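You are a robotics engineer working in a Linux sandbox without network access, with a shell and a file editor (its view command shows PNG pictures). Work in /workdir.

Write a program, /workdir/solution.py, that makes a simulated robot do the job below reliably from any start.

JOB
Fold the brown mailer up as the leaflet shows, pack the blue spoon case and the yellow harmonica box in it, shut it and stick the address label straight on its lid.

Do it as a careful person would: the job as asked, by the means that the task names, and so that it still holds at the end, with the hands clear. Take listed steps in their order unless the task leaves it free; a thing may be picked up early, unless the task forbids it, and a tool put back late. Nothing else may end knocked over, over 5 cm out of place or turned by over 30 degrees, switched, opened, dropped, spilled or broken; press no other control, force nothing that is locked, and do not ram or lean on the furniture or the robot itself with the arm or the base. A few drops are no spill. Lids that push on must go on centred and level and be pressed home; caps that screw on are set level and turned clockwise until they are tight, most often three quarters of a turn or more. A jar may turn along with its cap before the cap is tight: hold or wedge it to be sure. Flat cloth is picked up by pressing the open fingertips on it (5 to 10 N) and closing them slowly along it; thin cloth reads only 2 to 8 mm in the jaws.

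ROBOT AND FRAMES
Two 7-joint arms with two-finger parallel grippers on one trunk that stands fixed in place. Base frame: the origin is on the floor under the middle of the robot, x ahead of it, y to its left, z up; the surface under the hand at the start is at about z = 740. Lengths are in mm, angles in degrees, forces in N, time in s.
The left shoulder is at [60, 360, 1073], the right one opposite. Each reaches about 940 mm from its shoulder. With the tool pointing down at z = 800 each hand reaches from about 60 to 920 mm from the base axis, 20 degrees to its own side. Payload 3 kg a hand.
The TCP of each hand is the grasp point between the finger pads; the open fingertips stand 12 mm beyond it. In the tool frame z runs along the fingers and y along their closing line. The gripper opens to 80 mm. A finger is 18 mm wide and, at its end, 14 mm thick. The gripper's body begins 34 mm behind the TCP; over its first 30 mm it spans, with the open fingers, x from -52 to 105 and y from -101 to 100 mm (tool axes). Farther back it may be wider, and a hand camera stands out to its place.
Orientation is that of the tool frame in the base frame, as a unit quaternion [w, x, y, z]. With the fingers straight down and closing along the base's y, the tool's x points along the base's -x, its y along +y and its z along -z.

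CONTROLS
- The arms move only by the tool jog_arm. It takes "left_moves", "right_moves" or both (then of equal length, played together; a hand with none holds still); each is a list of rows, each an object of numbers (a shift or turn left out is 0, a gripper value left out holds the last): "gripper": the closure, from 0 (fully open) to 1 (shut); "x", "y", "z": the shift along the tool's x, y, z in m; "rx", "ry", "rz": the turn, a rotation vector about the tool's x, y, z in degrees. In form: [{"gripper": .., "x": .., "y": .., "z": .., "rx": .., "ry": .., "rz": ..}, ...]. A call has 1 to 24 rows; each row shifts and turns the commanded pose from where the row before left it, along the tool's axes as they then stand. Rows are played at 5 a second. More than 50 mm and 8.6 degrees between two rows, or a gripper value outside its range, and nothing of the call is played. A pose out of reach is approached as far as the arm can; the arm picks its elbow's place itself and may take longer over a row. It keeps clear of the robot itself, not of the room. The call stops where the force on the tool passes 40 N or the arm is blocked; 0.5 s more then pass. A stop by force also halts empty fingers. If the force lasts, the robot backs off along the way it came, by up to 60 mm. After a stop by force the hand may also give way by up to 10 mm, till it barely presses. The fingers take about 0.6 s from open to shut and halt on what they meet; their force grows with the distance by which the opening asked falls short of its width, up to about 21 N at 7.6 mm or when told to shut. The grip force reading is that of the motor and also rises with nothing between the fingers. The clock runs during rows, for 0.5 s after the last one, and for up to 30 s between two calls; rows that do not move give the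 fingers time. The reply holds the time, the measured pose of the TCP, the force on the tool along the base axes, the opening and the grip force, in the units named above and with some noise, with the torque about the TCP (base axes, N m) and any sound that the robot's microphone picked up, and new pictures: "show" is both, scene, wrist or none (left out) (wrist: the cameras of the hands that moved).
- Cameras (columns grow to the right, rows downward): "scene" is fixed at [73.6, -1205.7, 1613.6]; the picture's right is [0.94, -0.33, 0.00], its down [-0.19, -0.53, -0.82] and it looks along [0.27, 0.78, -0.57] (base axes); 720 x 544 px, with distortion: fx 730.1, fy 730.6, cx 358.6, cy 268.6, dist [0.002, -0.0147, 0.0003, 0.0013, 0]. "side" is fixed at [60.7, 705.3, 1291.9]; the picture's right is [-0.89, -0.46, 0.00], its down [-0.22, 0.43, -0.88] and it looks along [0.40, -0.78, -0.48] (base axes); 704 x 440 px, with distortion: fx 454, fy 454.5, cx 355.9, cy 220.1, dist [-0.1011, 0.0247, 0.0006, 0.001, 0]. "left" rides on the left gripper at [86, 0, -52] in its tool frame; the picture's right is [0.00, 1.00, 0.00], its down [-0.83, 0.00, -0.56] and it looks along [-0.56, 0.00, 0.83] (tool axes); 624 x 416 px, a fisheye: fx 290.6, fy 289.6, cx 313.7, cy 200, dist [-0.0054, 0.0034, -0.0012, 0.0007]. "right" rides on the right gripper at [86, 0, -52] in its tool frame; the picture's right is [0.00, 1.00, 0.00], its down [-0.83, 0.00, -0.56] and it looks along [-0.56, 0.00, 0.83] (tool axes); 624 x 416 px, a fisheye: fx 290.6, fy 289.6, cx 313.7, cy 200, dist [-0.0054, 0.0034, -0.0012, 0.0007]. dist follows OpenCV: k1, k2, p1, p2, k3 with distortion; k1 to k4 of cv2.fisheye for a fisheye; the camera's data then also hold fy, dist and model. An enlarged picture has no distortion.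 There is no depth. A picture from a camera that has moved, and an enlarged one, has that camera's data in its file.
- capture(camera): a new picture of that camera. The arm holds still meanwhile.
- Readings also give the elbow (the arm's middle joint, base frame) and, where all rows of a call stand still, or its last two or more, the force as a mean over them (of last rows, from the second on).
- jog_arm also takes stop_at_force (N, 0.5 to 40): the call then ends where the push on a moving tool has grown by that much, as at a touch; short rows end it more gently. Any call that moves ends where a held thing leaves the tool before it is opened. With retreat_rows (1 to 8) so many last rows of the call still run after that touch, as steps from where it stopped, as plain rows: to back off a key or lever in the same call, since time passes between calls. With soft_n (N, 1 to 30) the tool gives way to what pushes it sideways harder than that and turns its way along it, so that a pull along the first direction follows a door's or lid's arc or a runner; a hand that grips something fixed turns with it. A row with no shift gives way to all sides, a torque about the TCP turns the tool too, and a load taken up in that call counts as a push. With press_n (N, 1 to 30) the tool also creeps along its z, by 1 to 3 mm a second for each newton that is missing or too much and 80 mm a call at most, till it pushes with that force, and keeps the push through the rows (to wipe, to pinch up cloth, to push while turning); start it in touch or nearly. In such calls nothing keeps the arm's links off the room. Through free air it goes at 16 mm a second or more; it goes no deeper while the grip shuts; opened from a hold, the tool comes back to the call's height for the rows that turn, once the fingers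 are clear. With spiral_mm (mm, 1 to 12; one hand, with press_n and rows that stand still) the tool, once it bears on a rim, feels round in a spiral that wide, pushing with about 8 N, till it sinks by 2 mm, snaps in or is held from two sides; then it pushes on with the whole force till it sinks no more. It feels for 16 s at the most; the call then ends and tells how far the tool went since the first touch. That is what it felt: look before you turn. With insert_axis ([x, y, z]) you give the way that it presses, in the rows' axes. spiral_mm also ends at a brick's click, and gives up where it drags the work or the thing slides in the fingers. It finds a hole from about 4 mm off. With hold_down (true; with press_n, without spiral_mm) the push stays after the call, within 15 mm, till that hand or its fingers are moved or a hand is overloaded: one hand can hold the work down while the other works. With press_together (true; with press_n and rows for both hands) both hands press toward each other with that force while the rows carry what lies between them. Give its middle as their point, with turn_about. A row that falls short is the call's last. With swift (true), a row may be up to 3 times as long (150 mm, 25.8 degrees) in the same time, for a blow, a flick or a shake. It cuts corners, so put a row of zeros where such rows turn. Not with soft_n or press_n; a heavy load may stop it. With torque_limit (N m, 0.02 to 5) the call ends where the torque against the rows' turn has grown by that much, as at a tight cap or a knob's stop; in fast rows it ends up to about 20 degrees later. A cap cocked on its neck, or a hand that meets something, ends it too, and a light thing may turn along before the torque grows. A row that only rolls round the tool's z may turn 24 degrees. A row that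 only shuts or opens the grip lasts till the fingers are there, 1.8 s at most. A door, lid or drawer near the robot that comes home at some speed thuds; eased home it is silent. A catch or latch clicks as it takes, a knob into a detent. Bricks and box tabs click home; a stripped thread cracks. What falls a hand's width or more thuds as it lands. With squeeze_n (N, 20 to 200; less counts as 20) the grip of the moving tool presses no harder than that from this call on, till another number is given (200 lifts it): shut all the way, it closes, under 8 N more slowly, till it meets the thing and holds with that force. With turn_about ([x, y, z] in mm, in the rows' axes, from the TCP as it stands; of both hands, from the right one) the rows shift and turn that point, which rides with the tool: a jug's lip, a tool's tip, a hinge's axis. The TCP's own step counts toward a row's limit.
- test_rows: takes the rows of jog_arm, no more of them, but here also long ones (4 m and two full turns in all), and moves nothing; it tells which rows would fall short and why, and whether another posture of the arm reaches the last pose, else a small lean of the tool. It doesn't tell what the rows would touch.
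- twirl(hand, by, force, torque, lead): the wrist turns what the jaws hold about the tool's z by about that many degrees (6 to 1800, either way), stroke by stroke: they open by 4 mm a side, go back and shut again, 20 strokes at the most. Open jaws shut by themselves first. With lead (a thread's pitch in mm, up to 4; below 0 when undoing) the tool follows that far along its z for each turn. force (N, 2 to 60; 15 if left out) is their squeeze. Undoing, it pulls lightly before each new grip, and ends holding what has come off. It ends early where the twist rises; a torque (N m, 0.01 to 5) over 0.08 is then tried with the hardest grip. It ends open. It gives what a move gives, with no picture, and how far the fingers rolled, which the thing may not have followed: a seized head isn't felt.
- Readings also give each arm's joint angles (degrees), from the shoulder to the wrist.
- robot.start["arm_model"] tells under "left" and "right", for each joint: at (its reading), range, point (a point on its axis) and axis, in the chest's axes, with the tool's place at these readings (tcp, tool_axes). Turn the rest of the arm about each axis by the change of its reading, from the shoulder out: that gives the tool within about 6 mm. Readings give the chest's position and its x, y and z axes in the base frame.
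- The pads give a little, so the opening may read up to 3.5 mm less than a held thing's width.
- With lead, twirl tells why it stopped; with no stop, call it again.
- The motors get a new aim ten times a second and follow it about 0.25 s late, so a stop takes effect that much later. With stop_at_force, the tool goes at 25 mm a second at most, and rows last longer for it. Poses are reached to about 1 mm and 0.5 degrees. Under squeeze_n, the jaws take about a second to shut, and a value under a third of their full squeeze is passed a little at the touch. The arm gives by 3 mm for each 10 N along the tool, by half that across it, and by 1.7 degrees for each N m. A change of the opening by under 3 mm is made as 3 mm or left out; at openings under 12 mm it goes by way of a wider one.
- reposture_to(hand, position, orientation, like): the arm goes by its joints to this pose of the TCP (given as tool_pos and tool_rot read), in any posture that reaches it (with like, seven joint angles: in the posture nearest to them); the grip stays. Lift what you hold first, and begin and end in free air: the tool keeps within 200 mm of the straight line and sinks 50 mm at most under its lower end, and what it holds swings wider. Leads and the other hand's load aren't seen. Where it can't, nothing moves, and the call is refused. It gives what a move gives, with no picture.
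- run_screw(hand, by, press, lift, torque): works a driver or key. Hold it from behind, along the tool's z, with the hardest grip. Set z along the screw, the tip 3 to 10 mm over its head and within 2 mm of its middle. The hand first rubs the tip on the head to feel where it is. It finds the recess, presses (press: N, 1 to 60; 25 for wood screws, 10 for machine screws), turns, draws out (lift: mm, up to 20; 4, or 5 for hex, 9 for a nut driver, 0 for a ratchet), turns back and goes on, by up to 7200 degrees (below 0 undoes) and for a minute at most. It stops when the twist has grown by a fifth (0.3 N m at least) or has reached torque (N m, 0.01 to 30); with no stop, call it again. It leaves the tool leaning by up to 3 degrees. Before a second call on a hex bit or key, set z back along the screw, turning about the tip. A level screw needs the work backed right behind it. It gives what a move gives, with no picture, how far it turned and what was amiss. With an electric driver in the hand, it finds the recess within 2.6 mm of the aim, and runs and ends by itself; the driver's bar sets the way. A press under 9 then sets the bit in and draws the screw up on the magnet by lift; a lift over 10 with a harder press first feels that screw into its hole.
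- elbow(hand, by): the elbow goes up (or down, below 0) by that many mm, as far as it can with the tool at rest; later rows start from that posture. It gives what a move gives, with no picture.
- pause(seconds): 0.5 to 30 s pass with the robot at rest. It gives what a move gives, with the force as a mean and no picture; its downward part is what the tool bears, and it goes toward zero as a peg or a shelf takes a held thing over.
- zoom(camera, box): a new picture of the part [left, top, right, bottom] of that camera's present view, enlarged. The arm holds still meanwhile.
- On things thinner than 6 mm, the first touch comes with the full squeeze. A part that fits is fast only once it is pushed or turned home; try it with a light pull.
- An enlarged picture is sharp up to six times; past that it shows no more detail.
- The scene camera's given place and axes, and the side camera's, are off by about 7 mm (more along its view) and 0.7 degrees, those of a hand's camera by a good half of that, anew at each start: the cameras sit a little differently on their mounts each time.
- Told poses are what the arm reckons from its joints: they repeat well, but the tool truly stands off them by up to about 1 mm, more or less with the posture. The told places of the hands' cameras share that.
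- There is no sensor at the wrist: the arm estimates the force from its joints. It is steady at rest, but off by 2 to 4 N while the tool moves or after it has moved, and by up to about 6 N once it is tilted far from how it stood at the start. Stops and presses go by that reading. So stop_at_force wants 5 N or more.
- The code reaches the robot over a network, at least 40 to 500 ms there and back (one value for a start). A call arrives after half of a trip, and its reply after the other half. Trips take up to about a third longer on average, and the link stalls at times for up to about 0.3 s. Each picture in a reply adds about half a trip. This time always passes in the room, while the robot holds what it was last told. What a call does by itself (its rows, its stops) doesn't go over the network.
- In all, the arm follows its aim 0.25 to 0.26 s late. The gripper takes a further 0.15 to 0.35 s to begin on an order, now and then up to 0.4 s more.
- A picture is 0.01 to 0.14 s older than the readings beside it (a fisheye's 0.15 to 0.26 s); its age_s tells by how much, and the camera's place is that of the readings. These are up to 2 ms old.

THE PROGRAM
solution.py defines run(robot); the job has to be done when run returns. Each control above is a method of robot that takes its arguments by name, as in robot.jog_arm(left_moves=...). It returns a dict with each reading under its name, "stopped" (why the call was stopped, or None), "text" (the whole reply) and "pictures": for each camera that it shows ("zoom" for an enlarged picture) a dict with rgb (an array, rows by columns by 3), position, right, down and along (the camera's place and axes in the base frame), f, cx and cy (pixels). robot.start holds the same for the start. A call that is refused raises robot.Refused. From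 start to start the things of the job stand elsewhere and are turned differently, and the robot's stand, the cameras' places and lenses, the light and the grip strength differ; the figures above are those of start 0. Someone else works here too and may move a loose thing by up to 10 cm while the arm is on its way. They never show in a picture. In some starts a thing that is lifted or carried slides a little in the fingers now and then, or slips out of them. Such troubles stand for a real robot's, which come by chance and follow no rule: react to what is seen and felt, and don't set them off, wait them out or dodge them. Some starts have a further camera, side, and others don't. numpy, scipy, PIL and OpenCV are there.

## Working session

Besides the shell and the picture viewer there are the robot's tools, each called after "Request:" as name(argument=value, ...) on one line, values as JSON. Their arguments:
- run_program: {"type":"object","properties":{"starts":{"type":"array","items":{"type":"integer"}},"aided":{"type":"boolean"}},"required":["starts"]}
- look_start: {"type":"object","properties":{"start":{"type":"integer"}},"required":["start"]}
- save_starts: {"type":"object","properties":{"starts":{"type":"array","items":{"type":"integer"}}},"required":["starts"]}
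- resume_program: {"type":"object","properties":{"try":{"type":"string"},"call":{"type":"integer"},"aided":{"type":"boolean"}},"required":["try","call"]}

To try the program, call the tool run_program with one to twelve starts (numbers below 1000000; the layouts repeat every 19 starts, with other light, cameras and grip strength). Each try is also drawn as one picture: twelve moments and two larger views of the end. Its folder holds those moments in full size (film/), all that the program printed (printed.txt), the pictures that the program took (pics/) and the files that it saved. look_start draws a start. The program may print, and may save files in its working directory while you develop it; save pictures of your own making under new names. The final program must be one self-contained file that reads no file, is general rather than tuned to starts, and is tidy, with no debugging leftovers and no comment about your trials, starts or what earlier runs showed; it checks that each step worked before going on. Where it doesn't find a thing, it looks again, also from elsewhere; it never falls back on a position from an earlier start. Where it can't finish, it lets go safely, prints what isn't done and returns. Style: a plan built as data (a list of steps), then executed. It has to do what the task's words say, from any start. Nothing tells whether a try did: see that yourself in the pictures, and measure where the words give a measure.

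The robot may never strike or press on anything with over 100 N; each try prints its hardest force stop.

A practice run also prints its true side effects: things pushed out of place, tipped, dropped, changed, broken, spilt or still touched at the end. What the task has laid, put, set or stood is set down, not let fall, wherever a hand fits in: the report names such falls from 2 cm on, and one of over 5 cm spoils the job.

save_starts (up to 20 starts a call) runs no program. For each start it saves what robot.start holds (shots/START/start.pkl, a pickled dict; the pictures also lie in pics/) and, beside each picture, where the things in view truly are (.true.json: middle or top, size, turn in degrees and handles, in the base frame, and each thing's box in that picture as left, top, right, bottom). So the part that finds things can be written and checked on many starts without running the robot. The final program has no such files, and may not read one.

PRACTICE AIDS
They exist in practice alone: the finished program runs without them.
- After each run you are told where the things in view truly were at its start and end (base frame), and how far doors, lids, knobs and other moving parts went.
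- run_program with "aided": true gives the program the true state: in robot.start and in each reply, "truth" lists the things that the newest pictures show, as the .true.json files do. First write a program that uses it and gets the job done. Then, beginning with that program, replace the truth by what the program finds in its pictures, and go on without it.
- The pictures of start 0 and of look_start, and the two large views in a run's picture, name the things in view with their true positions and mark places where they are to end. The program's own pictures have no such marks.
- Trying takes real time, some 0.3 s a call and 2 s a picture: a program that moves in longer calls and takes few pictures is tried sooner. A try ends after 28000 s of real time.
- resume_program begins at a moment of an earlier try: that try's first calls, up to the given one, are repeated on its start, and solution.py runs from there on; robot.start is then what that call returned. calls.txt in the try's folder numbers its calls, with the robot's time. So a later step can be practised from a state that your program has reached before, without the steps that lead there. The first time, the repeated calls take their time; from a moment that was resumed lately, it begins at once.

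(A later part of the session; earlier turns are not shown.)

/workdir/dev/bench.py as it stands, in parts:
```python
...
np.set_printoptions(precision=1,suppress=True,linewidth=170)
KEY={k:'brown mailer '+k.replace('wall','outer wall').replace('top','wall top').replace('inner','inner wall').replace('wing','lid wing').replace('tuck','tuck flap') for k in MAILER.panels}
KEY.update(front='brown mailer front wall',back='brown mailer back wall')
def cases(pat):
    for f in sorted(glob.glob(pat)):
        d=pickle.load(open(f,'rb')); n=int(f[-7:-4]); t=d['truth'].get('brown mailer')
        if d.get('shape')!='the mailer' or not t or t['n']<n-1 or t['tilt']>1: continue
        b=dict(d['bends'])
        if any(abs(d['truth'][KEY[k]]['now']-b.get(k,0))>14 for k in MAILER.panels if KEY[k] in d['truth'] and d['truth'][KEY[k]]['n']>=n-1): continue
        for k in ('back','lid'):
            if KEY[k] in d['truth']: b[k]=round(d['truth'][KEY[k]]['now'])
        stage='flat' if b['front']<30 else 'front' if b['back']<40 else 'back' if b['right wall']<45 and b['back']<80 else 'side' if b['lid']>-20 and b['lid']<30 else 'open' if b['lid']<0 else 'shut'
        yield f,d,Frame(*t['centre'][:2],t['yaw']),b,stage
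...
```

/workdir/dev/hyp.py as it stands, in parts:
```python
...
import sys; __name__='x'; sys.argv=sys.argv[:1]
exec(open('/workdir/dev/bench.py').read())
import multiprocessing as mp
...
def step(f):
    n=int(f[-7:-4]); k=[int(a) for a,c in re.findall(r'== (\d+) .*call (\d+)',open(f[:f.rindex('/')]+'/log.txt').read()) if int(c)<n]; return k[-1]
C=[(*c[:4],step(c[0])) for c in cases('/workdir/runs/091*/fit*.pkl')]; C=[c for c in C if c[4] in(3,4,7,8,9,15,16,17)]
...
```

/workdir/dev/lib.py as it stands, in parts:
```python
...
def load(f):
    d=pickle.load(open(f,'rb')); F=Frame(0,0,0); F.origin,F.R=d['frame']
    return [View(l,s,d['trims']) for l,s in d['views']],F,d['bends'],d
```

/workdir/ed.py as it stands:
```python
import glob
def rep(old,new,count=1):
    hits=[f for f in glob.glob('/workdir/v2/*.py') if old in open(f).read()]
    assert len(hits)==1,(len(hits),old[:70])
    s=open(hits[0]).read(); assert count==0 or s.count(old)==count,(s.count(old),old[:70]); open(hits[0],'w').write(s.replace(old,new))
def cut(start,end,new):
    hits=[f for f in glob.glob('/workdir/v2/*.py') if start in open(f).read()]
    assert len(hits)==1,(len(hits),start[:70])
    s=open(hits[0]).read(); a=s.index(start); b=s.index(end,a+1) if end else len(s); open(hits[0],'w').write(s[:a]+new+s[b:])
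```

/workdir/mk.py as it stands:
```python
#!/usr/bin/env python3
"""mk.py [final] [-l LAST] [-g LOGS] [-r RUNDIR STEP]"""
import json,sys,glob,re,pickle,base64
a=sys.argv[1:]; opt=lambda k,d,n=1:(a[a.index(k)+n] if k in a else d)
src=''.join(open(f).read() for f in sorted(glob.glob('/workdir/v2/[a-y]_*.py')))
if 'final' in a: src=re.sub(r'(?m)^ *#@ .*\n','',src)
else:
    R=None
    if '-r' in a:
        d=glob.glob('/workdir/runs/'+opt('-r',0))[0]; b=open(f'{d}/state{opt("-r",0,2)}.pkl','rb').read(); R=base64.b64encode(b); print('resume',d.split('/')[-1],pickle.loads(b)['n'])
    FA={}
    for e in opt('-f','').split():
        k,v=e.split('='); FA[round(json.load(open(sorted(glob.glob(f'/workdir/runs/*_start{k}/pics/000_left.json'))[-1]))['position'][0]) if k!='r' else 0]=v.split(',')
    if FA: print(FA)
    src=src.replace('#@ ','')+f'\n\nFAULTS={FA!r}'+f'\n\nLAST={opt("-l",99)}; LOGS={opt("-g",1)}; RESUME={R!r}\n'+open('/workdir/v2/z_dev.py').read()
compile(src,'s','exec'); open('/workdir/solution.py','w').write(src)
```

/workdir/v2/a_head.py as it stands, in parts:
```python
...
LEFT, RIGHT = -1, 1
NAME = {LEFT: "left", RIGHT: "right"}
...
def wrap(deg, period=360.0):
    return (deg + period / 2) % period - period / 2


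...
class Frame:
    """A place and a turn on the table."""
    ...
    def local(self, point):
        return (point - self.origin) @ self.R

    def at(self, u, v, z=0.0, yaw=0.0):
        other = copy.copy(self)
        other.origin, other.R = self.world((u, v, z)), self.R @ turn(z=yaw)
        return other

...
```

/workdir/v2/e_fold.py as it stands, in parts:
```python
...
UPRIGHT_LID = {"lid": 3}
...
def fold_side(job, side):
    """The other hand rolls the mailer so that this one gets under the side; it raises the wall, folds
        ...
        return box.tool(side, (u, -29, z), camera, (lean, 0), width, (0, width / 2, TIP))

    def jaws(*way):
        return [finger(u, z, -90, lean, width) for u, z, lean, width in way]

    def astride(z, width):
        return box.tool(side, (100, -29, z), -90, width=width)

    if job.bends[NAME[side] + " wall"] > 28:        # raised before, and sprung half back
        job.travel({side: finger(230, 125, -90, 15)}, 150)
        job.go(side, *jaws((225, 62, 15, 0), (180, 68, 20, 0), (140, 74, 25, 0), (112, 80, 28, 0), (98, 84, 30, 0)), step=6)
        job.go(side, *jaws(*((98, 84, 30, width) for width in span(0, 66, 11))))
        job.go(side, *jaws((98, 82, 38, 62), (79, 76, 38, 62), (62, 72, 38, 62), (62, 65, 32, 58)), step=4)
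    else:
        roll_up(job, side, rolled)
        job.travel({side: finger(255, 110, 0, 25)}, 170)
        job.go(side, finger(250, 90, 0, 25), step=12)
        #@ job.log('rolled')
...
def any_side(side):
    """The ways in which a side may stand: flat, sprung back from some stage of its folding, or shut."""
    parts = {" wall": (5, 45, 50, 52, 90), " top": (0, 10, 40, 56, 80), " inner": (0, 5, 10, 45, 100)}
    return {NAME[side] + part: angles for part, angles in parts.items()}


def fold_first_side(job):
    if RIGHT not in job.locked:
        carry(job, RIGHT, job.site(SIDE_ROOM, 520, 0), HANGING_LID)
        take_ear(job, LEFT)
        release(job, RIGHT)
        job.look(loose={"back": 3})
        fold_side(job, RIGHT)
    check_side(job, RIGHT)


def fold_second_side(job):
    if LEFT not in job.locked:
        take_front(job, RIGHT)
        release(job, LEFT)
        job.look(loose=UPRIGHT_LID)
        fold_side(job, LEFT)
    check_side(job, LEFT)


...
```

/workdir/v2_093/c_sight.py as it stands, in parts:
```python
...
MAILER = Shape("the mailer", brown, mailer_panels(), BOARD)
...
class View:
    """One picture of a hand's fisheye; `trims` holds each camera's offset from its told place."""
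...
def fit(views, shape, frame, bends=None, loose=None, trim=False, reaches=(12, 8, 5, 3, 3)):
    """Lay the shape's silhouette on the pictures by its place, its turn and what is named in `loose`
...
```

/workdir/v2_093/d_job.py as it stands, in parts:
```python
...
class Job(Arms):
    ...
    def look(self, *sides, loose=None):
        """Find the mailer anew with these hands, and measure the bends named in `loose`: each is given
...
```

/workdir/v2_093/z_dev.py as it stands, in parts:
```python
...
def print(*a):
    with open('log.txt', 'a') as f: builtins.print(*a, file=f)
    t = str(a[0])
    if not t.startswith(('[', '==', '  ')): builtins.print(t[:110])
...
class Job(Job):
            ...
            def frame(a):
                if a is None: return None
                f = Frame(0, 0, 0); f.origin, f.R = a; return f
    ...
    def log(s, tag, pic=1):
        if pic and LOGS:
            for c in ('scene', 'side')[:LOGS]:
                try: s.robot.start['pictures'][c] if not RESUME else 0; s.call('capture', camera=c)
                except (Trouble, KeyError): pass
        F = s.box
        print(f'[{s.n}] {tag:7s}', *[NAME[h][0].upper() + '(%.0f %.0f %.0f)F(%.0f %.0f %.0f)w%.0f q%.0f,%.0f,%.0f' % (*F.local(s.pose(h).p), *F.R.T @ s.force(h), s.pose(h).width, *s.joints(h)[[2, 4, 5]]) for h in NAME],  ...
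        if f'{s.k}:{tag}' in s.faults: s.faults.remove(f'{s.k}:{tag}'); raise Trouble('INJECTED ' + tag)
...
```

```bash
cd /workdir; cat dev/bench.py | head -40; cat > /tmp/t.py <<'EOF'
import sys; __name__='x'; sys.argv=sys.argv[:1]
exec(open('/workdir/dev/bench.py').read())
import glob
def step(f):
    n=int(f[-7:-4]); k=[int(a) for a,c in re.findall(r'== (\d+) .*call (\d+)',open(f[:f.rindex('/')]+'/log.txt').read()) if int(c)<n]; return k[-1]
for f in sorted(glob.glob('/workdir/runs/09[013]*/fit*.pkl')+glob.glob('/workdir/runs/089*/fit*.pkl')):
    k=step(f)
    if k not in (7,8): continue
    d=pickle.load(open(f,'rb'))
    if d['shape']!='the mailer' or len(d['views'])>1: continue
    nm='right' if k==7 else 'left'; b=d['bends']
    if not 28<b[nm+' wall']<80 or b['back']<75: continue
    t=d['truth']['brown mailer']; T=Frame(*t['centre'][:2],t['yaw']); views=[View(l,s,d['trims']) for l,s in d['views']]
    out=[]
    for loose in ({'back':3},{'back':3,nm+' wall':8,nm+' top':15,nm+' inner':15}):
        r=fit(views,MAILER,T.at(1,-1,0,.5),b,loose); out.append('(%.0f %.0f|%.1f) %.2f'%(*T.local(r.frame.origin)[:2],wrap(r.frame.yaw-T.yaw),r.support['all']))
    print(f[14:],k,*['%.0f'%b[nm+p] for p in(' wall',' top',' inner')],*out)
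EOF
./mk.py final; python3 /tmp/t.py
```

```text
"""bench.py variant...: refit saved looks from the true place plus an offset"""
import sys; A=sys.argv[1:]; __name__='x'
exec(open('/workdir/dev/lib.py').read())
np.set_printoptions(precision=1,suppress=True,linewidth=170)
KEY={k:'brown mailer '+k.replace('wall','outer wall').replace('top','wall top').replace('inner','inner wall').replace('wing','lid wing').replace('tuck','tuck flap') for k in MAILER.panels}
KEY.update(front='brown mailer front wall',back='brown mailer back wall')
def cases(pat):
    for f in sorted(glob.glob(pat)):
        d=pickle.load(open(f,'rb')); n=int(f[-7:-4]); t=d['truth'].get('brown mailer')
        if d.get('shape')!='the mailer' or not t or t['n']<n-1 or t['tilt']>1: continue
        b=dict(d['bends'])
        if any(abs(d['truth'][KEY[k]]['now']-b.get(k,0))>14 for k in MAILER.panels if KEY[k] in d['truth'] and d['truth'][KEY[k]]['n']>=n-1): continue
        for k in ('back','lid'):
            if KEY[k] in d['truth']: b[k]=round(d['truth'][KEY[k]]['now'])
        stage='flat' if b['front']<30 else 'front' if b['back']<40 else 'back' if b['right wall']<45 and b['back']<80 else 'side' if b['lid']>-20 and b['lid']<30 else 'open' if b['lid']<0 else 'shut'
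        yield f,d,Frame(*t['centre'][:2],t['yaw']),b,stage
def variant(name):
    def tinted(self,shape):
        if name=='old': image=np.clip(self.rgb@np.float32(shape.tint[:3]),0,shape.tint[3])
        else:
            c,cap=map(float,name.split(',')); image=np.clip(self.rgb@np.float32(shape.tint[:3])/(self.rgb[...,1]+c)*(150+c),0,cap)
        return cv2.morphologyEx(image,cv2.MORPH_CLOSE,np.ones((7,7),np.uint8))
    if name!='now': View.tinted=tinted
if A:
  C=list(cases('/workdir/runs/0[78]*/fit*.pkl')); C=[c for i,c in enumerate(C) if c[4] in('side','open','shut') or i%4==0]
  for name in A:
    variant(name); rng=np.random.default_rng(0); R={}
    for f,d,T,b,stage in C:
        views=[View(l,s,d['trims']) for l,s in d['views']]
        r=fit(views,MAILER,T.at(*rng.normal(0,3,2),0,rng.normal()),b,{'back':8,'lid':3} if stage in('front','back') else {'lid':8,'tuck':12} if stage=='open' else {'lid':3} if stage=='side' else {})
        R.setdefault(stage,[]).append([*T.local(r.frame.origin)[:2],wrap(r.frame.yaw-T.yaw),r.support['all']])
    print(name)
    for s,e in R.items(): e=np.array(e); print('  ',s,len(e),'rms',np.sqrt((e[:,:3]**2).mean(0)),'max',np.abs(e[:,:3]).max(0),'sup %.2f min %.2f'%(e[:,3].mean(),e[:,3].min()))
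090_start55/fit241.pkl 7 52 14 24 (-0 0|0.0) 0.50 (-0 0|-0.1) 0.65
090_start55/fit277.pkl 7 41 31 27 (-0 1|-0.2) 0.60 (-1 0|-0.2) 0.67
090_start68/fit279.pkl 7 54 24 64 (-3 1|0.6) 0.39 (-3 -0|0.4) 0.64
091_start50/fit200.pkl 7 52 36 3 (-1 -4|-0.6) 0.44 (-5 -4|-0.5) 0.59
091_start50/fit260.pkl 8 53 66 45 (-2 0|0.1) 0.67 (-2 -1|-0.5) 0.64
091_start52/fit258.pkl 7 52 60 26 (-0 -4|-0.6) 0.44 (-0 -1|-0.0) 0.60
093_start76/fit228.pkl 7 51 26 56 (-4 -3|0.1) 0.35 (-3 -1|0.4) 0.56
093_start76/fit264.pkl 7 53 57 44 (-3 -2|-0.5) 0.42 (-3 -2|-0.5) 0.42
```

```bash
cd /workdir; cat > /tmp/e.py <<'EOF'
exec(open('/workdir/ed.py').read())
rep('''    if job.bends[NAME[side] + " wall"] > 28:        # raised before, and sprung half back
''','''    if sprung_side(job, side):
''')
rep('''def fold_first_side(job):
''','''def sprung_side(job, side):
    """The loose creases of a side that has been raised before and has sprung half back; none if it lies flat."""
    return dict.fromkeys(any_side(side), 12) if job.bends[NAME[side] + " wall"] > 28 else {}


def fold_first_side(job):
''')
rep('''        job.look(loose={"back": 3})
''','''        job.look(loose={"back": 3, **sprung_side(job, RIGHT)})
''')
rep('''        job.look(loose=UPRIGHT_LID)
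        fold_side(job, LEFT)
''','''        job.look(loose={**UPRIGHT_LID, **sprung_side(job, LEFT)})
        fold_side(job, LEFT)
''')
EOF
python3 /tmp/e.py; ./mk.py -g 0
```

```text
(no output)
```

Request:
run_program(starts=[81,82,83,84,85,86,87,88,89,90,91,92], aided=true)

```text
start 81: the program ran to its end; ended at 853 s after 435 calls; force stops 0; side effects: none; picture: runs/096_start81/film.png
truly, at the start (base frame, mm): brown mailer middle [354.0, -90.0, 741.0], turned -118.0 degrees; blue spoon case middle [344.0, 321.0, 756.0], turned -156.0 degrees; brown mailer inside top [357.0, -92.0, 743.0], turned -118.0 degrees; yellow harmonica box middle [376.0, 239.0, 757.0], turned -163.0 degrees; address label middle [327.0, -431.0, 815.0], turned -115.0 degrees; brown mailer right lid wing middle [465.0, -279.0, 741.0], turned to 0.0 degrees (shut 90.0, open 0.0); brown mailer tuck flap middle [595.0, -220.0, 741.0], turned to -0.0 degrees (shut 90.0, open 0.0); brown mailer lid middle [517.0, -178.0, 741.0], turned to 0.0 degrees (shut 90.0, open 0.0); label feeder middle [359.0, -446.0, 777.0], turned -115.0 degrees; brown mailer right back ear middle [374.0, -247.0, 741.0], turned to 0.0 degrees (shut 90.0, open 0.0); brown mailer back wall middle [436.0, -134.0, 741.0], turned to -0.0 degrees (shut 90.0, open 0.0); brown mailer left inner wall middle [448.0, 84.0, 741.0], turned to 0.0 degrees (shut 90.0, open 0.0); mailer leaflet middle [866.0, -43.0, 873.0], turned -91.0 degrees; brown mailer left lid wing middle [573.0, -79.0, 741.0], turned to 0.0 degrees (shut 90.0, open 0.0); brown mailer left wall top middle [433.0, 56.0, 741.0], turned to 0.0 degrees (shut 90.0, open 0.0); brown mailer left back ear middle [496.0, -21.0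, 741.0], turned to 0.0 degrees (shut 90.0, open 0.0)
truly, at the end (base frame, mm): brown mailer middle [467.0, -4.0, 741.0], turned -90.0 degrees; blue spoon case middle [507.0, -4.0, 754.0], turned 90.0 degrees; brown mailer inside top [471.0, -4.0, 743.0], turned -90.0 degrees; yellow harmonica box middle [447.0, -7.0, 755.0], turned 90.0 degrees; address label middle [464.0, -27.0, 800.0], turned -90.0 degrees; brown mailer right wall top middle [467.0, -104.0, 801.0], turned to 87.4 degrees (shut 90.0, open 0.0); brown mailer left wall top middle [467.0, 96.0, 801.0], turned to 88.3 degrees (shut 90.0, open 0.0); brown mailer right lid wing middle [467.0, -96.0, 776.0], turned to 90.7 degrees (shut 90.0, open 0.0); brown mailer left lid wing middle [467.0, 87.0, 776.0], turned to 92.7 degrees (shut 90.0, open 0.0); brown mailer right outer wall middle [467.0, -108.0, 771.0], turned to 89.5 degrees (shut 90.0, open 0.0); brown mailer right inner wall middle [467.0, -101.0, 772.0], turned to 91.9 degrees (shut 90.0, open 0.0); brown mailer left outer wall middle [467.0, 99.0, 771.0], turned to 89.5 degrees (shut 90.0, open 0.0); brown mailer left inner wall middle [467.0, 92.0, 772.0], turned to 91.0 degrees (shut 90.0, open 0.0); brown mailer right back ear middle [502.0, -104.0, 769.0], turned to 89.6 degrees (shut 90.0, open 0.0); brown mailer left back ear middle [502.0, 96.0, 769.0], turned to 89.6 degrees (shut 90.0, open 0.0); brown mailer right front ear middle [432.0, -104.0, 770.0], turned to 89.6 degrees (shut 90.0, open 0.0)
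truly, parts that move: brown mailer right lid wing turns from 90 (shut) to 0 (open) degrees: 0 at the start, -1.5 to 159.3 on the way, 90.7 at the end; brown mailer tuck flap turns from 90 (shut) to 0 (open) degrees: -0 at the start, -0 to 113.8 on the way, 88 at the end; brown mailer lid turns from 90 (shut) to 0 (open) degrees: 0 at the start, -110.6 to 91.5 on the way, 91.5 at the end; brown mailer right back ear turns from 90 (shut) to 0 (open) degrees: 0 at the start, 0 to 156.6 on the way, 89.6 at the end; brown mailer back wall turns from 90 (shut) to 0 (open) degrees: -0 at the start, -0 to 106.7 on the way, 90.6 at the end; brown mailer left inner wall turns from 90 (shut) to 0 (open) degrees: 0 at the start, 0 to 109.3 on the way, 91 at the end; brown mailer left lid wing turns from 90 (shut) to 0 (open) degrees: 0 at the start, -1.5 to 161.7 on the way, 92.7 at the end; brown mailer left wall top turns from 90 (shut) to 0 (open) degrees: 0 at the start, 0 to 99.1 on the way, 88.3 at the end
The mailer is folded, packed, shut and labelled.

start 82: the program ran to its end; ended at 897 s after 446 calls; force stops 0; side effects: none; picture: runs/096_start82/film.png
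truly, at the start (base frame, mm): brown mailer middle [393.0, -62.0, 741.0], turned -80.0 degrees; blue spoon case middle [615.0, 371.0, 756.0], turned 49.0 degrees; brown mailer inside top [397.0, -61.0, 743.0], turned -80.0 degrees; yellow harmonica box middle [552.0, 433.0, 757.0], turned 42.0 degrees; address label middle [463.0, -417.0, 815.0], turned -91.0 degrees; brown mailer right back ear middle [505.0, -173.0, 741.0], turned to 0.0 degrees (shut 90.0, open 0.0); brown mailer right outer wall middle [415.0, -193.0, 741.0], turned to 0.0 degrees (shut 90.0, open 0.0); brown mailer right wall top middle [420.0, -225.0, 741.0], turned to 0.0 degrees (shut 90.0, open 0.0); brown mailer right inner wall middle [426.0, -257.0, 741.0], turned to 0.0 degrees (shut 90.0, open 0.0); brown mailer right lid wing middle [596.0, -143.0, 741.0], turned to 0.0 degrees (shut 90.0, open 0.0); brown mailer back wall middle [485.0, -46.0, 741.0], turned to -0.0 degrees (shut 90.0, open 0.0); sold tray middle [584.0, 402.0, 745.0], turned 46.0 degrees; brown mailer right front ear middle [323.0, -204.0, 741.0], turned to 0.0 degrees (shut 90.0, open 0.0); brown mailer lid middle [576.0, -31.0, 741.0], turned to 0.0 degrees (shut 90.0, open 0.0); label feeder middle [499.0, -417.0, 777.0], turned -91.0 degrees; brown mailer front wall middle [301.0, -77.0, 741.0], turned to 0.0 degrees (shut 90.0, open 0.0)
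truly, at the end (base frame, mm): brown mailer middle [476.0, 11.0, 741.0], turned -93.0 degrees; blue spoon case middle [505.0, 10.0, 754.0], turned 91.0 degrees; brown mailer inside top [480.0, 10.0, 743.0], turned -93.0 degrees; yellow harmonica box middle [458.0, 12.0, 755.0], turned 87.0 degrees; address label middle [489.0, -8.0, 800.0], turned -92.0 degrees; brown mailer left wall top middle [481.0, 111.0, 801.0], turned to 89.1 degrees (shut 90.0, open 0.0); brown mailer right wall top middle [472.0, -89.0, 801.0], turned to 84.1 degrees (shut 90.0, open 0.0); brown mailer left lid wing middle [481.0, 102.0, 776.0], turned to 92.0 degrees (shut 90.0, open 0.0); brown mailer right lid wing middle [472.0, -81.0, 776.0], turned to 91.6 degrees (shut 90.0, open 0.0); brown mailer left outer wall middle [481.0, 114.0, 771.0], turned to 89.5 degrees (shut 90.0, open 0.0); brown mailer right outer wall middle [472.0, -93.0, 771.0], turned to 89.6 degrees (shut 90.0, open 0.0); brown mailer right inner wall middle [472.0, -86.0, 772.0], turned to 95.2 degrees (shut 90.0, open 0.0); brown mailer left inner wall middle [481.0, 107.0, 772.0], turned to 90.2 degrees (shut 90.0, open 0.0); brown mailer right back ear middle [507.0, -91.0, 769.0], turned to 89.6 degrees (shut 90.0, open 0.0); brown mailer left back ear middle [516.0, 109.0, 769.0], turned to 89.6 degrees (shut 90.0, open 0.0); brown mailer left front ear middle [446.0, 112.0, 770.0], turned to 89.6 degrees (shut 90.0, open 0.0)
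truly, parts that move: brown mailer right back ear turns from 90 (shut) to 0 (open) degrees: 0 at the start, 0 to 154.5 on the way, 89.6 at the end; brown mailer right outer wall turns from 90 (shut) to 0 (open) degrees: 0 at the start, 0 to 90.4 on the way, 89.6 at the end; brown mailer right wall top turns from 90 (shut) to 0 (open) degrees: 0 at the start, 0 to 99 on the way, 84.1 at the end; brown mailer right inner wall turns from 90 (shut) to 0 (open) degrees: 0 at the start, 0 to 110.7 on the way, 95.2 at the end; brown mailer right lid wing turns from 90 (shut) to 0 (open) degrees: 0 at the start, -1.3 to 159.8 on the way, 91.6 at the end; brown mailer back wall turns from 90 (shut) to 0 (open) degrees: -0 at the start, -0 to 106.6 on the way, 90.6 at the end; brown mailer right front ear turns from 90 (shut) to 0 (open) degrees: 0 at the start, -49 to 155 on the way, 89.6 at the end; brown mailer lid turns from 90 (shut) to 0 (open) degrees: 0 at the start, -110.1 to 91.5 on the way, 91.5 at the end
The mailer is folded, packed, shut and labelled.

start 83: the program ran to its end; ended at 855 s after 454 calls; force stops 1, the hardest at 40 N; side effects: none; picture: runs/096_start83/film.png
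truly, at the start (base frame, mm): brown mailer middle [401.0, -53.0, 741.0], turned -136.0 degrees; blue spoon case middle [413.0, 251.0, 756.0], turned 121.0 degrees; brown mailer inside top [404.0, -56.0, 743.0], turned -136.0 degrees; yellow harmonica box middle [335.0, 210.0, 757.0], turned 114.0 degrees; address label middle [451.0, -449.0, 815.0], turned -122.0 degrees; brown mailer lid middle [530.0, -187.0, 741.0], turned to 0.0 degrees (shut 90.0, open 0.0); brown mailer right lid wing middle [449.0, -267.0, 741.0], turned to 0.0 degrees (shut 90.0, open 0.0); brown mailer back wall middle [466.0, -121.0, 741.0], turned to -0.0 degrees (shut 90.0, open 0.0); brown mailer tuck flap middle [591.0, -250.0, 741.0], turned to -0.0 degrees (shut 90.0, open 0.0); brown mailer right back ear middle [373.0, -209.0, 741.0], turned to 0.0 degrees (shut 90.0, open 0.0); brown mailer left lid wing middle [613.0, -108.0, 741.0], turned to 0.0 degrees (shut 90.0, open 0.0); brown mailer left back ear middle [557.0, -30.0, 741.0], turned to 0.0 degrees (shut 90.0, open 0.0); brown mailer left inner wall middle [543.0, 85.0, 741.0], turned to 0.0 degrees (shut 90.0, open 0.0); brown mailer right outer wall middle [305.0, -146.0, 741.0], turned to 0.0 degrees (shut 90.0, open 0.0); brown mailer left wall top middle [520.0, 62.0, 741.0], turned to 0.0 degrees (shut 90.0, open 0.0); brown mailer right wall top middle [282.0, -169.0, 741.0], turned to 0.0 degrees (shut 90.0, open 0.0)
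truly, at the end (base frame, mm): brown mailer middle [463.0, -45.0, 741.0], turned -87.0 degrees; blue spoon case middle [503.0, -42.0, 754.0], turned 93.0 degrees; brown mailer inside top [467.0, -45.0, 743.0], turned -87.0 degrees; yellow harmonica box middle [444.0, -46.0, 755.0], turned 95.0 degrees; address label middle [463.0, -66.0, 800.0], turned -86.0 degrees; brown mailer right wall top middle [469.0, -145.0, 801.0], turned to 87.9 degrees (shut 90.0, open 0.0); brown mailer left wall top middle [458.0, 55.0, 801.0], turned to 84.7 degrees (shut 90.0, open 0.0); brown mailer right lid wing middle [469.0, -137.0, 776.0], turned to 91.1 degrees (shut 90.0, open 0.0); brown mailer left lid wing middle [458.0, 46.0, 776.0], turned to 91.8 degrees (shut 90.0, open 0.0); brown mailer right outer wall middle [469.0, -149.0, 771.0], turned to 89.5 degrees (shut 90.0, open 0.0); brown mailer right inner wall middle [469.0, -141.0, 772.0], turned to 91.4 degrees (shut 90.0, open 0.0); brown mailer left outer wall middle [457.0, 58.0, 771.0], turned to 89.6 degrees (shut 90.0, open 0.0); brown mailer left inner wall middle [458.0, 51.0, 772.0], turned to 94.5 degrees (shut 90.0, open 0.0); brown mailer left back ear middle [493.0, 57.0, 769.0], turned to 89.6 degrees (shut 90.0, open 0.0); brown mailer right back ear middle [504.0, -143.0, 769.0], turned to 89.6 degrees (shut 90.0, open 0.0); brown mailer right front ear middle [434.0, -147.0, 770.0], turned to 89.6 degrees (shut 90.0, open 0.0)
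truly, parts that move: brown mailer lid turns from 90 (shut) to 0 (open) degrees: 0 at the start, -110.7 to 91.5 on the way, 91.5 at the end; brown mailer right lid wing turns from 90 (shut) to 0 (open) degrees: 0 at the start, -1.3 to 160.2 on the way, 91.1 at the end; brown mailer back wall turns from 90 (shut) to 0 (open) degrees: -0 at the start, -0 to 106.8 on the way, 90.6 at the end; brown mailer tuck flap turns from 90 (shut) to 0 (open) degrees: -0 at the start, -0 to 113.7 on the way, 88 at the end; brown mailer right back ear turns from 90 (shut) to 0 (open) degrees: 0 at the start, 0 to 153.3 on the way, 89.6 at the end; brown mailer left lid wing turns from 90 (shut) to 0 (open) degrees: 0 at the start, -1.5 to 160.2 on the way, 91.8 at the end; brown mailer left back ear turns from 90 (shut) to 0 (open) degrees: 0 at the start, 0 to 155 on the way, 89.6 at the end; brown mailer left inner wall turns from 90 (shut) to 0 (open) degrees: 0 at the start, 0 to 109.5 on the way, 94.5 at the end
turn in the left ears: stopped in row 5 (left hand): the force on the tool passed its limit at 40 N (the readi
The mailer is folded, packed, shut and labelled.

start 84: the program ran to its end; ended at 853 s after 462 calls; force stops 0; side effects: none; picture: runs/096_start84/film.png
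truly, at the start (base frame, mm): brown mailer middle [449.0, -86.0, 741.0], turned -109.0 degrees; blue spoon case middle [463.0, 241.0, 756.0], turned 94.0 degrees; brown mailer inside top [453.0, -87.0, 743.0], turned -109.0 degrees; yellow harmonica box middle [375.0, 239.0, 757.0], turned 87.0 degrees; address label middle [442.0, -494.0, 815.0], turned -74.0 degrees; brown mailer left inner wall middle [514.0, 101.0, 741.0], turned to 0.0 degrees (shut 90.0, open 0.0); brown mailer left wall top middle [503.0, 71.0, 741.0], turned to 0.0 degrees (shut 90.0, open 0.0); brown mailer left back ear middle [578.0, 5.0, 741.0], turned to 0.0 degrees (shut 90.0, open 0.0); brown mailer left outer wall middle [493.0, 40.0, 741.0], turned to 0.0 degrees (shut 90.0, open 0.0); brown mailer left lid wing middle [663.0, -40.0, 741.0], turned to 0.0 degrees (shut 90.0, open 0.0); brown mailer left front ear middle [404.0, 66.0, 741.0], turned to -0.0 degrees (shut 90.0, open 0.0); sold tray middle [419.0, 240.0, 745.0], turned 91.0 degrees; brown mailer right back ear middle [494.0, -237.0, 741.0], turned to 0.0 degrees (shut 90.0, open 0.0); brown mailer right lid wing middle [588.0, -255.0, 741.0], turned to 0.0 degrees (shut 90.0, open 0.0); brown mailer back wall middle [537.0, -117.0, 741.0], turned to -0.0 degrees (shut 90.0, open 0.0); brown mailer right wall top middle [394.0, -242.0, 741.0], turned to 0.0 degrees (shut 90.0, open 0.0)
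truly, at the end (base frame, mm): brown mailer middle [459.0, -34.0, 741.0], turned -89.0 degrees; blue spoon case middle [499.0, -33.0, 754.0], turned 92.0 degrees; brown mailer inside top [463.0, -34.0, 743.0], turned -89.0 degrees; yellow harmonica box middle [437.0, -35.0, 755.0], turned 91.0 degrees; address label middle [457.0, -53.0, 800.0], turned -89.0 degrees; brown mailer right wall top middle [461.0, -134.0, 801.0], turned to 89.1 degrees (shut 90.0, open 0.0); brown mailer left wall top middle [458.0, 67.0, 801.0], turned to 84.5 degrees (shut 90.0, open 0.0); brown mailer right lid wing middle [461.0, -125.0, 776.0], turned to 91.0 degrees (shut 90.0, open 0.0); brown mailer left lid wing middle [458.0, 58.0, 776.0], turned to 90.8 degrees (shut 90.0, open 0.0); brown mailer right outer wall middle [461.0, -137.0, 771.0], turned to 89.5 degrees (shut 90.0, open 0.0); brown mailer left outer wall middle [458.0, 70.0, 771.0], turned to 89.6 degrees (shut 90.0, open 0.0); brown mailer right inner wall middle [461.0, -130.0, 772.0], turned to 90.2 degrees (shut 90.0, open 0.0); brown mailer left inner wall middle [458.0, 63.0, 772.0], turned to 94.8 degrees (shut 90.0, open 0.0); brown mailer left back ear middle [493.0, 67.0, 769.0], turned to 89.6 degrees (shut 90.0, open 0.0); brown mailer right back ear middle [496.0, -133.0, 769.0], turned to 89.6 degrees (shut 90.0, open 0.0); brown mailer right front ear middle [426.0, -134.0, 770.0], turned to 89.6 degrees (shut 90.0, open 0.0)
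truly, parts that move: brown mailer left inner wall turns from 90 (shut) to 0 (open) degrees: 0 at the start, 0 to 109.6 on the way, 94.8 at the end; brown mailer left wall top turns from 90 (shut) to 0 (open) degrees: 0 at the start, 0 to 99.4 on the way, 84.5 at the end; brown mailer left back ear turns from 90 (shut) to 0 (open) degrees: 0 at the start, 0 to 157 on the way, 89.6 at the end; brown mailer left outer wall turns from 90 (shut) to 0 (open) degrees: 0 at the start, 0 to 90.4 on the way, 89.6 at the end; brown mailer left lid wing turns from 90 (shut) to 0 (open) degrees: 0 at the start, -1.5 to 158.7 on the way, 90.8 at the end; brown mailer left front ear turns from 90 (shut) to 0 (open) degrees: -0 at the start, -66.1 to 153.4 on the way, 89.6 at the end; brown mailer right back ear turns from 90 (shut) to 0 (open) degrees: 0 at the start, 0 to 155.2 on the way, 89.6 at the end; brown mailer right lid wing turns from 90 (shut) to 0 (open) degrees: 0 at the start, -1.5 to 159.2 on the way, 91 at the end
pack the harmonica box: stopped in row 3 (left hand): the held thing left the tool; the commanded pose is now 
The mailer is folded, packed, shut and labelled.

start 85: the program ran to its end; ended at 806 s after 442 calls; force stops 0; side effects: none; picture: runs/096_start85/film.png
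truly, at the start (base frame, mm): brown mailer middle [426.0, -93.0, 741.0], turned -113.0 degrees; blue spoon case middle [438.0, 250.0, 756.0], turned 121.0 degrees; brown mailer inside top [430.0, -95.0, 743.0], turned -113.0 degrees; yellow harmonica box middle [360.0, 209.0, 757.0], turned 114.0 degrees; address label middle [398.0, -474.0, 815.0], turned -59.0 degrees; brown mailer left inner wall middle [503.0, 89.0, 741.0], turned to 0.0 degrees (shut 90.0, open 0.0); mailer leaflet middle [848.0, -41.0, 873.0], turned -91.0 degrees; brown mailer left back ear middle [561.0, -11.0, 741.0], turned to 0.0 degrees (shut 90.0, open 0.0); label feeder middle [429.0, -456.0, 777.0], turned -59.0 degrees; brown mailer left wall top middle [491.0, 60.0, 741.0], turned to 0.0 degrees (shut 90.0, open 0.0); brown mailer left lid wing middle [643.0, -61.0, 741.0], turned to 0.0 degrees (shut 90.0, open 0.0); brown mailer left outer wall middle [478.0, 29.0, 741.0], turned to 0.0 degrees (shut 90.0, open 0.0); brown mailer right lid wing middle [554.0, -271.0, 741.0], turned to 0.0 degrees (shut 90.0, open 0.0); brown mailer right back ear middle [461.0, -247.0, 741.0], turned to 0.0 degrees (shut 90.0, open 0.0); brown mailer right inner wall middle [349.0, -276.0, 741.0], turned to 0.0 degrees (shut 90.0, open 0.0); brown mailer right wall top middle [361.0, -246.0, 741.0], turned to 0.0 degrees (shut 90.0, open 0.0)
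truly, at the end (base frame, mm): brown mailer middle [461.0, -57.0, 741.0], turned -88.0 degrees; blue spoon case middle [502.0, -54.0, 754.0], turned 92.0 degrees; brown mailer inside top [465.0, -56.0, 743.0], turned -88.0 degrees; yellow harmonica box middle [441.0, -59.0, 755.0], turned 91.0 degrees; address label middle [459.0, -76.0, 800.0], turned -89.0 degrees; brown mailer right wall top middle [464.0, -157.0, 801.0], turned to 88.0 degrees (shut 90.0, open 0.0); brown mailer left wall top middle [458.0, 44.0, 801.0], turned to 86.4 degrees (shut 90.0, open 0.0); brown mailer right lid wing middle [464.0, -148.0, 776.0], turned to 91.6 degrees (shut 90.0, open 0.0); brown mailer left lid wing middle [458.0, 35.0, 776.0], turned to 91.0 degrees (shut 90.0, open 0.0); brown mailer right outer wall middle [464.0, -160.0, 771.0], turned to 89.5 degrees (shut 90.0, open 0.0); brown mailer left outer wall middle [458.0, 47.0, 771.0], turned to 89.5 degrees (shut 90.0, open 0.0); brown mailer left inner wall middle [458.0, 40.0, 772.0], turned to 92.9 degrees (shut 90.0, open 0.0); brown mailer right inner wall middle [464.0, -153.0, 772.0], turned to 91.3 degrees (shut 90.0, open 0.0); brown mailer left back ear middle [493.0, 45.0, 769.0], turned to 89.6 degrees (shut 90.0, open 0.0); brown mailer right back ear middle [499.0, -155.0, 769.0], turned to 89.6 degrees (shut 90.0, open 0.0); brown mailer right front ear middle [429.0, -158.0, 770.0], turned to 89.6 degrees (shut 90.0, open 0.0)
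truly, parts that move: brown mailer left inner wall turns from 90 (shut) to 0 (open) degrees: 0 at the start, 0 to 108.1 on the way, 92.9 at the end; brown mailer left back ear turns from 90 (shut) to 0 (open) degrees: 0 at the start, 0 to 156.5 on the way, 89.6 at the end; brown mailer left wall top turns from 90 (shut) to 0 (open) degrees: 0 at the start, 0 to 99.2 on the way, 86.4 at the end; brown mailer left lid wing turns from 90 (shut) to 0 (open) degrees: 0 at the start, -1.5 to 159.6 on the way, 91 at the end; brown mailer left outer wall turns from 90 (shut) to 0 (open) degrees: 0 at the start, 0 to 90.4 on the way, 89.5 at the end; brown mailer right lid wing turns from 90 (shut) to 0 (open) degrees: 0 at the start, -1.5 to 160.1 on the way, 91.6 at the end; brown mailer right back ear turns from 90 (shut) to 0 (open) degrees: 0 at the start, 0 to 156.3 on the way, 89.6 at the end; brown mailer right inner wall turns from 90 (shut) to 0 (open) degrees: 0 at the start, 0 to 109.3 on the way, 91.3 at the end
The mailer is folded, packed, shut and labelled.

start 86: the program ran to its end; ended at 816 s after 444 calls; force stops 0; side effects: none; picture: runs/096_start86/film.png
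truly, at the start (base frame, mm): brown mailer middle [423.0, 21.0, 741.0], turned -108.0 degrees; blue spoon case middle [384.0, 392.0, 756.0], turned -146.0 degrees; brown mailer inside top [426.0, 20.0, 743.0], turned -108.0 degrees; yellow harmonica box middle [429.0, 317.0, 757.0], turned -153.0 degrees; address label middle [398.0, -409.0, 815.0], turned -118.0 degrees; brown mailer right back ear middle [471.0, -129.0, 741.0], turned to 0.0 degrees (shut 90.0, open 0.0); brown mailer right lid wing middle [566.0, -145.0, 741.0], turned to 0.0 degrees (shut 90.0, open 0.0); brown mailer back wall middle [512.0, -7.0, 741.0], turned to -0.0 degrees (shut 90.0, open 0.0); brown mailer lid middle [599.0, -36.0, 741.0], turned to 0.0 degrees (shut 90.0, open 0.0); brown mailer right outer wall middle [382.0, -105.0, 741.0], turned to 0.0 degrees (shut 90.0, open 0.0); brown mailer right wall top middle [372.0, -136.0, 741.0], turned to 0.0 degrees (shut 90.0, open 0.0); sold tray middle [407.0, 354.0, 745.0], turned -149.0 degrees; brown mailer right inner wall middle [362.0, -167.0, 741.0], turned to 0.0 degrees (shut 90.0, open 0.0); brown mailer tuck flap middle [683.0, -63.0, 741.0], turned to -0.0 degrees (shut 90.0, open 0.0); brown mailer left inner wall middle [484.0, 210.0, 741.0], turned to 0.0 degrees (shut 90.0, open 0.0); brown mailer left lid wing middle [636.0, 72.0, 741.0], turned to 0.0 degrees (shut 90.0, open 0.0)
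truly, at the end (base frame, mm): brown mailer middle [462.0, 4.0, 741.0], turned -91.0 degrees; blue spoon case middle [503.0, 3.0, 754.0], turned -91.0 degrees; brown mailer inside top [466.0, 4.0, 743.0], turned -91.0 degrees; yellow harmonica box middle [444.0, 4.0, 755.0], turned 90.0 degrees; address label middle [459.0, -17.0, 800.0], turned -91.0 degrees; brown mailer left wall top middle [464.0, 104.0, 801.0], turned to 89.0 degrees (shut 90.0, open 0.0); brown mailer right wall top middle [459.0, -96.0, 801.0], turned to 84.3 degrees (shut 90.0, open 0.0); brown mailer left lid wing middle [464.0, 95.0, 776.0], turned to 91.5 degrees (shut 90.0, open 0.0); brown mailer right lid wing middle [460.0, -88.0, 776.0], turned to 91.8 degrees (shut 90.0, open 0.0); brown mailer left outer wall middle [464.0, 107.0, 771.0], turned to 89.5 degrees (shut 90.0, open 0.0); brown mailer right outer wall middle [459.0, -100.0, 771.0], turned to 89.6 degrees (shut 90.0, open 0.0); brown mailer right inner wall middle [459.0, -93.0, 772.0], turned to 95.0 degrees (shut 90.0, open 0.0); brown mailer left inner wall middle [464.0, 100.0, 772.0], turned to 90.3 degrees (shut 90.0, open 0.0); brown mailer right back ear middle [494.0, -97.0, 769.0], turned to 89.6 degrees (shut 90.0, open 0.0); brown mailer left back ear middle [499.0, 103.0, 769.0], turned to 89.6 degrees (shut 90.0, open 0.0); brown mailer left front ear middle [428.0, 105.0, 770.0], turned to 89.6 degrees (shut 90.0, open 0.0)
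truly, parts that move: brown mailer right back ear turns from 90 (shut) to 0 (open) degrees: 0 at the start, 0 to 155.4 on the way, 89.6 at the end; brown mailer right lid wing turns from 90 (shut) to 0 (open) degrees: 0 at the start, -1.4 to 161.3 on the way, 91.8 at the end; brown mailer back wall turns from 90 (shut) to 0 (open) degrees: -0 at the start, -0 to 106.7 on the way, 90.6 at the end; brown mailer lid turns from 90 (shut) to 0 (open) degrees: 0 at the start, -110.2 to 91.5 on the way, 91.5 at the end; brown mailer right outer wall turns from 90 (shut) to 0 (open) degrees: 0 at the start, 0 to 90.4 on the way, 89.6 at the end; brown mailer right wall top turns from 90 (shut) to 0 (open) degrees: 0 at the start, 0 to 98.9 on the way, 84.3 at the end; brown mailer right inner wall turns from 90 (shut) to 0 (open) degrees: 0 at the start, 0 to 109.6 on the way, 95 at the end; brown mailer tuck flap turns from 90 (shut) to 0 (open) degrees: -0 at the start, -0 to 113.3 on the way, 88 at the end
The mailer is folded, packed, shut and labelled.

start 87: the program ran to its end; ended at 926 s after 472 calls; force stops 0; side effects: none; picture: runs/096_start87/film.png
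truly, at the start (base frame, mm): brown mailer middle [482.0, -138.0, 741.0], turned -60.0 degrees; blue spoon case middle [464.0, 212.0, 756.0], turned -36.0 degrees; brown mailer inside top [486.0, -136.0, 743.0], turned -60.0 degrees; yellow harmonica box middle [519.0, 280.0, 757.0], turned -43.0 degrees; address label middle [541.0, -571.0, 815.0], turned -71.0 degrees; brown mailer right inner wall middle [583.0, -309.0, 741.0], turned to 0.0 degrees (shut 90.0, open 0.0); brown mailer right wall top middle [566.0, -281.0, 741.0], turned to 0.0 degrees (shut 90.0, open 0.0); brown mailer right outer wall middle [550.0, -253.0, 741.0], turned to 0.0 degrees (shut 90.0, open 0.0); brown mailer right front ear middle [468.0, -296.0, 741.0], turned to -0.0 degrees (shut 90.0, open 0.0); brown mailer left back ear middle [497.0, 19.0, 741.0], turned to 0.0 degrees (shut 90.0, open 0.0); brown mailer left inner wall middle [382.0, 33.0, 741.0], turned to 0.0 degrees (shut 90.0, open 0.0); brown mailer left wall top middle [398.0, 5.0, 741.0], turned to 0.0 degrees (shut 90.0, open 0.0); brown mailer left lid wing middle [586.0, 55.0, 741.0], turned to 0.0 degrees (shut 90.0, open 0.0); brown mailer left outer wall middle [415.0, -24.0, 741.0], turned to 0.0 degrees (shut 90.0, open 0.0); brown mailer right back ear middle [627.0, -202.0, 741.0], turned to 0.0 degrees (shut 90.0, open 0.0); sold tray middle [491.0, 246.0, 745.0], turned -39.0 degrees
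truly, at the end (base frame, mm): brown mailer middle [461.0, -66.0, 741.0], turned -90.0 degrees; blue spoon case middle [501.0, -66.0, 754.0], turned -90.0 degrees; brown mailer inside top [465.0, -66.0, 743.0], turned -90.0 degrees; yellow harmonica box middle [443.0, -68.0, 755.0], turned -88.0 degrees; address label middle [459.0, -85.0, 800.0], turned -90.0 degrees; brown mailer left wall top middle [462.0, 34.0, 801.0], turned to 88.3 degrees (shut 90.0, open 0.0); brown mailer right wall top middle [461.0, -167.0, 801.0], turned to 87.7 degrees (shut 90.0, open 0.0); brown mailer left lid wing middle [462.0, 25.0, 776.0], turned to 92.7 degrees (shut 90.0, open 0.0); brown mailer right lid wing middle [461.0, -158.0, 776.0], turned to 90.6 degrees (shut 90.0, open 0.0); brown mailer left outer wall middle [462.0, 37.0, 771.0], turned to 89.5 degrees (shut 90.0, open 0.0); brown mailer right outer wall middle [461.0, -170.0, 771.0], turned to 89.5 degrees (shut 90.0, open 0.0); brown mailer left inner wall middle [462.0, 30.0, 772.0], turned to 91.0 degrees (shut 90.0, open 0.0); brown mailer right inner wall middle [461.0, -163.0, 772.0], turned to 91.6 degrees (shut 90.0, open 0.0); brown mailer right back ear middle [496.0, -167.0, 769.0], turned to 89.6 degrees (shut 90.0, open 0.0); brown mailer left back ear middle [497.0, 33.0, 769.0], turned to 89.6 degrees (shut 90.0, open 0.0); brown mailer left front ear middle [426.0, 34.0, 770.0], turned to 89.6 degrees (shut 90.0, open 0.0)
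truly, parts that move: brown mailer right inner wall turns from 90 (shut) to 0 (open) degrees: 0 at the start, 0 to 104.1 on the way, 91.6 at the end; brown mailer right wall top turns from 90 (shut) to 0 (open) degrees: 0 at the start, 0 to 99.1 on the way, 87.7 at the end; brown mailer right outer wall turns from 90 (shut) to 0 (open) degrees: 0 at the start, 0 to 90.4 on the way, 89.5 at the end; brown mailer right front ear turns from 90 (shut) to 0 (open) degrees: -0 at the start, -43 to 155.7 on the way, 89.6 at the end; brown mailer left back ear turns from 90 (shut) to 0 (open) degrees: 0 at the start, 0 to 156.5 on the way, 89.6 at the end; brown mailer left inner wall turns from 90 (shut) to 0 (open) degrees: 0 at the start, 0 to 99.6 on the way, 91 at the end; brown mailer left wall top turns from 90 (shut) to 0 (open) degrees: 0 at the start, 0 to 99.3 on the way, 88.3 at the end; brown mailer left lid wing turns from 90 (shut) to 0 (open) degrees: 0 at the start, -1.4 to 161.3 on the way, 92.7 at the end
survey the table: the views of the blank disagree
The mailer is folded, packed, shut and labelled.

start 88: the program ran to its end; ended at 769 s after 430 calls; force stops 0; side effects: none; picture: runs/096_start88/film.png
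truly, at the start (base frame, mm): brown mailer middle [563.0, -29.0, 741.0], turned -61.0 degrees; blue spoon case middle [613.0, 335.0, 756.0], turned -63.0 degrees; brown mailer inside top [566.0, -27.0, 743.0], turned -61.0 degrees; yellow harmonica box middle [693.0, 371.0, 757.0], turned -70.0 degrees; address label middle [560.0, -475.0, 815.0], turned -77.0 degrees; brown mailer left inner wall middle [468.0, 145.0, 741.0], turned to 0.0 degrees (shut 90.0, open 0.0); brown mailer left wall top middle [483.0, 117.0, 741.0], turned to 0.0 degrees (shut 90.0, open 0.0); brown mailer left back ear middle [582.0, 128.0, 741.0], turned to 0.0 degrees (shut 90.0, open 0.0); brown mailer left outer wall middle [499.0, 88.0, 741.0], turned to 0.0 degrees (shut 90.0, open 0.0); brown mailer right front ear middle [543.0, -186.0, 741.0], turned to -0.0 degrees (shut 90.0, open 0.0); brown mailer right wall top middle [642.0, -174.0, 741.0], turned to 0.0 degrees (shut 90.0, open 0.0); brown mailer right inner wall middle [657.0, -203.0, 741.0], turned to 0.0 degrees (shut 90.0, open 0.0); brown mailer left lid wing middle [672.0, 161.0, 741.0], turned to 0.0 degrees (shut 90.0, open 0.0); brown mailer right outer wall middle [626.0, -145.0, 741.0], turned to 0.0 degrees (shut 90.0, open 0.0); brown mailer left front ear middle [420.0, 40.0, 741.0], turned to -0.0 degrees (shut 90.0, open 0.0); sold tray middle [653.0, 353.0, 745.0], turned -66.0 degrees
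truly, at the end (base frame, mm): brown mailer middle [458.0, 4.0, 741.0], turned -90.0 degrees; blue spoon case middle [496.0, 7.0, 754.0], turned -89.0 degrees; brown mailer inside top [462.0, 4.0, 743.0], turned -90.0 degrees; yellow harmonica box middle [437.0, 4.0, 755.0], turned -89.0 degrees; address label middle [457.0, -15.0, 800.0], turned -89.0 degrees; brown mailer left wall top middle [457.0, 104.0, 801.0], turned to 88.6 degrees (shut 90.0, open 0.0); brown mailer right wall top middle [458.0, -96.0, 801.0], turned to 88.2 degrees (shut 90.0, open 0.0); brown mailer left lid wing middle [457.0, 97.0, 776.0], turned to 89.0 degrees (shut 90.0, open 0.0); brown mailer right lid wing middle [458.0, -88.0, 776.0], turned to 89.7 degrees (shut 90.0, open 0.0); brown mailer left outer wall middle [457.0, 108.0, 771.0], turned to 89.5 degrees (shut 90.0, open 0.0); brown mailer left inner wall middle [457.0, 101.0, 772.0], turned to 90.7 degrees (shut 90.0, open 0.0); brown mailer right outer wall middle [458.0, -99.0, 771.0], turned to 89.5 degrees (shut 90.0, open 0.0); brown mailer right inner wall middle [458.0, -92.0, 772.0], turned to 91.1 degrees (shut 90.0, open 0.0); brown mailer left back ear middle [492.0, 104.0, 769.0], turned to 89.6 degrees (shut 90.0, open 0.0); brown mailer right back ear middle [493.0, -96.0, 769.0], turned to 89.6 degrees (shut 90.0, open 0.0); brown mailer left front ear middle [422.0, 104.0, 770.0], turned to 89.6 degrees (shut 90.0, open 0.0)
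truly, parts that move: brown mailer left inner wall turns from 90 (shut) to 0 (open) degrees: 0 at the start, 0 to 104.1 on the way, 90.7 at the end; brown mailer left wall top turns from 90 (shut) to 0 (open) degrees: 0 at the start, 0 to 99.3 on the way, 88.6 at the end; brown mailer left back ear turns from 90 (shut) to 0 (open) degrees: 0 at the start, 0 to 156.8 on the way, 89.6 at the end; brown mailer left outer wall turns from 90 (shut) to 0 (open) degrees: 0 at the start, 0 to 90.4 on the way, 89.5 at the end; brown mailer right front ear turns from 90 (shut) to 0 (open) degrees: -0 at the start, -37.9 to 158.5 on the way, 89.6 at the end; brown mailer right wall top turns from 90 (shut) to 0 (open) degrees: 0 at the start, 0 to 98.5 on the way, 88.2 at the end; brown mailer right inner wall turns from 90 (shut) to 0 (open) degrees: 0 at the start, 0 to 110.3 on the way, 91.1 at the end; brown mailer left lid wing turns from 90 (shut) to 0 (open) degrees: 0 at the start, -1.5 to 160.3 on the way, 89 at the end
The mailer is folded, packed, shut and labelled.

start 89: the program ran to its end; ended at 943 s after 459 calls; force stops 1, the hardest at 40 N; side effects: none; picture: runs/096_start89/film.png
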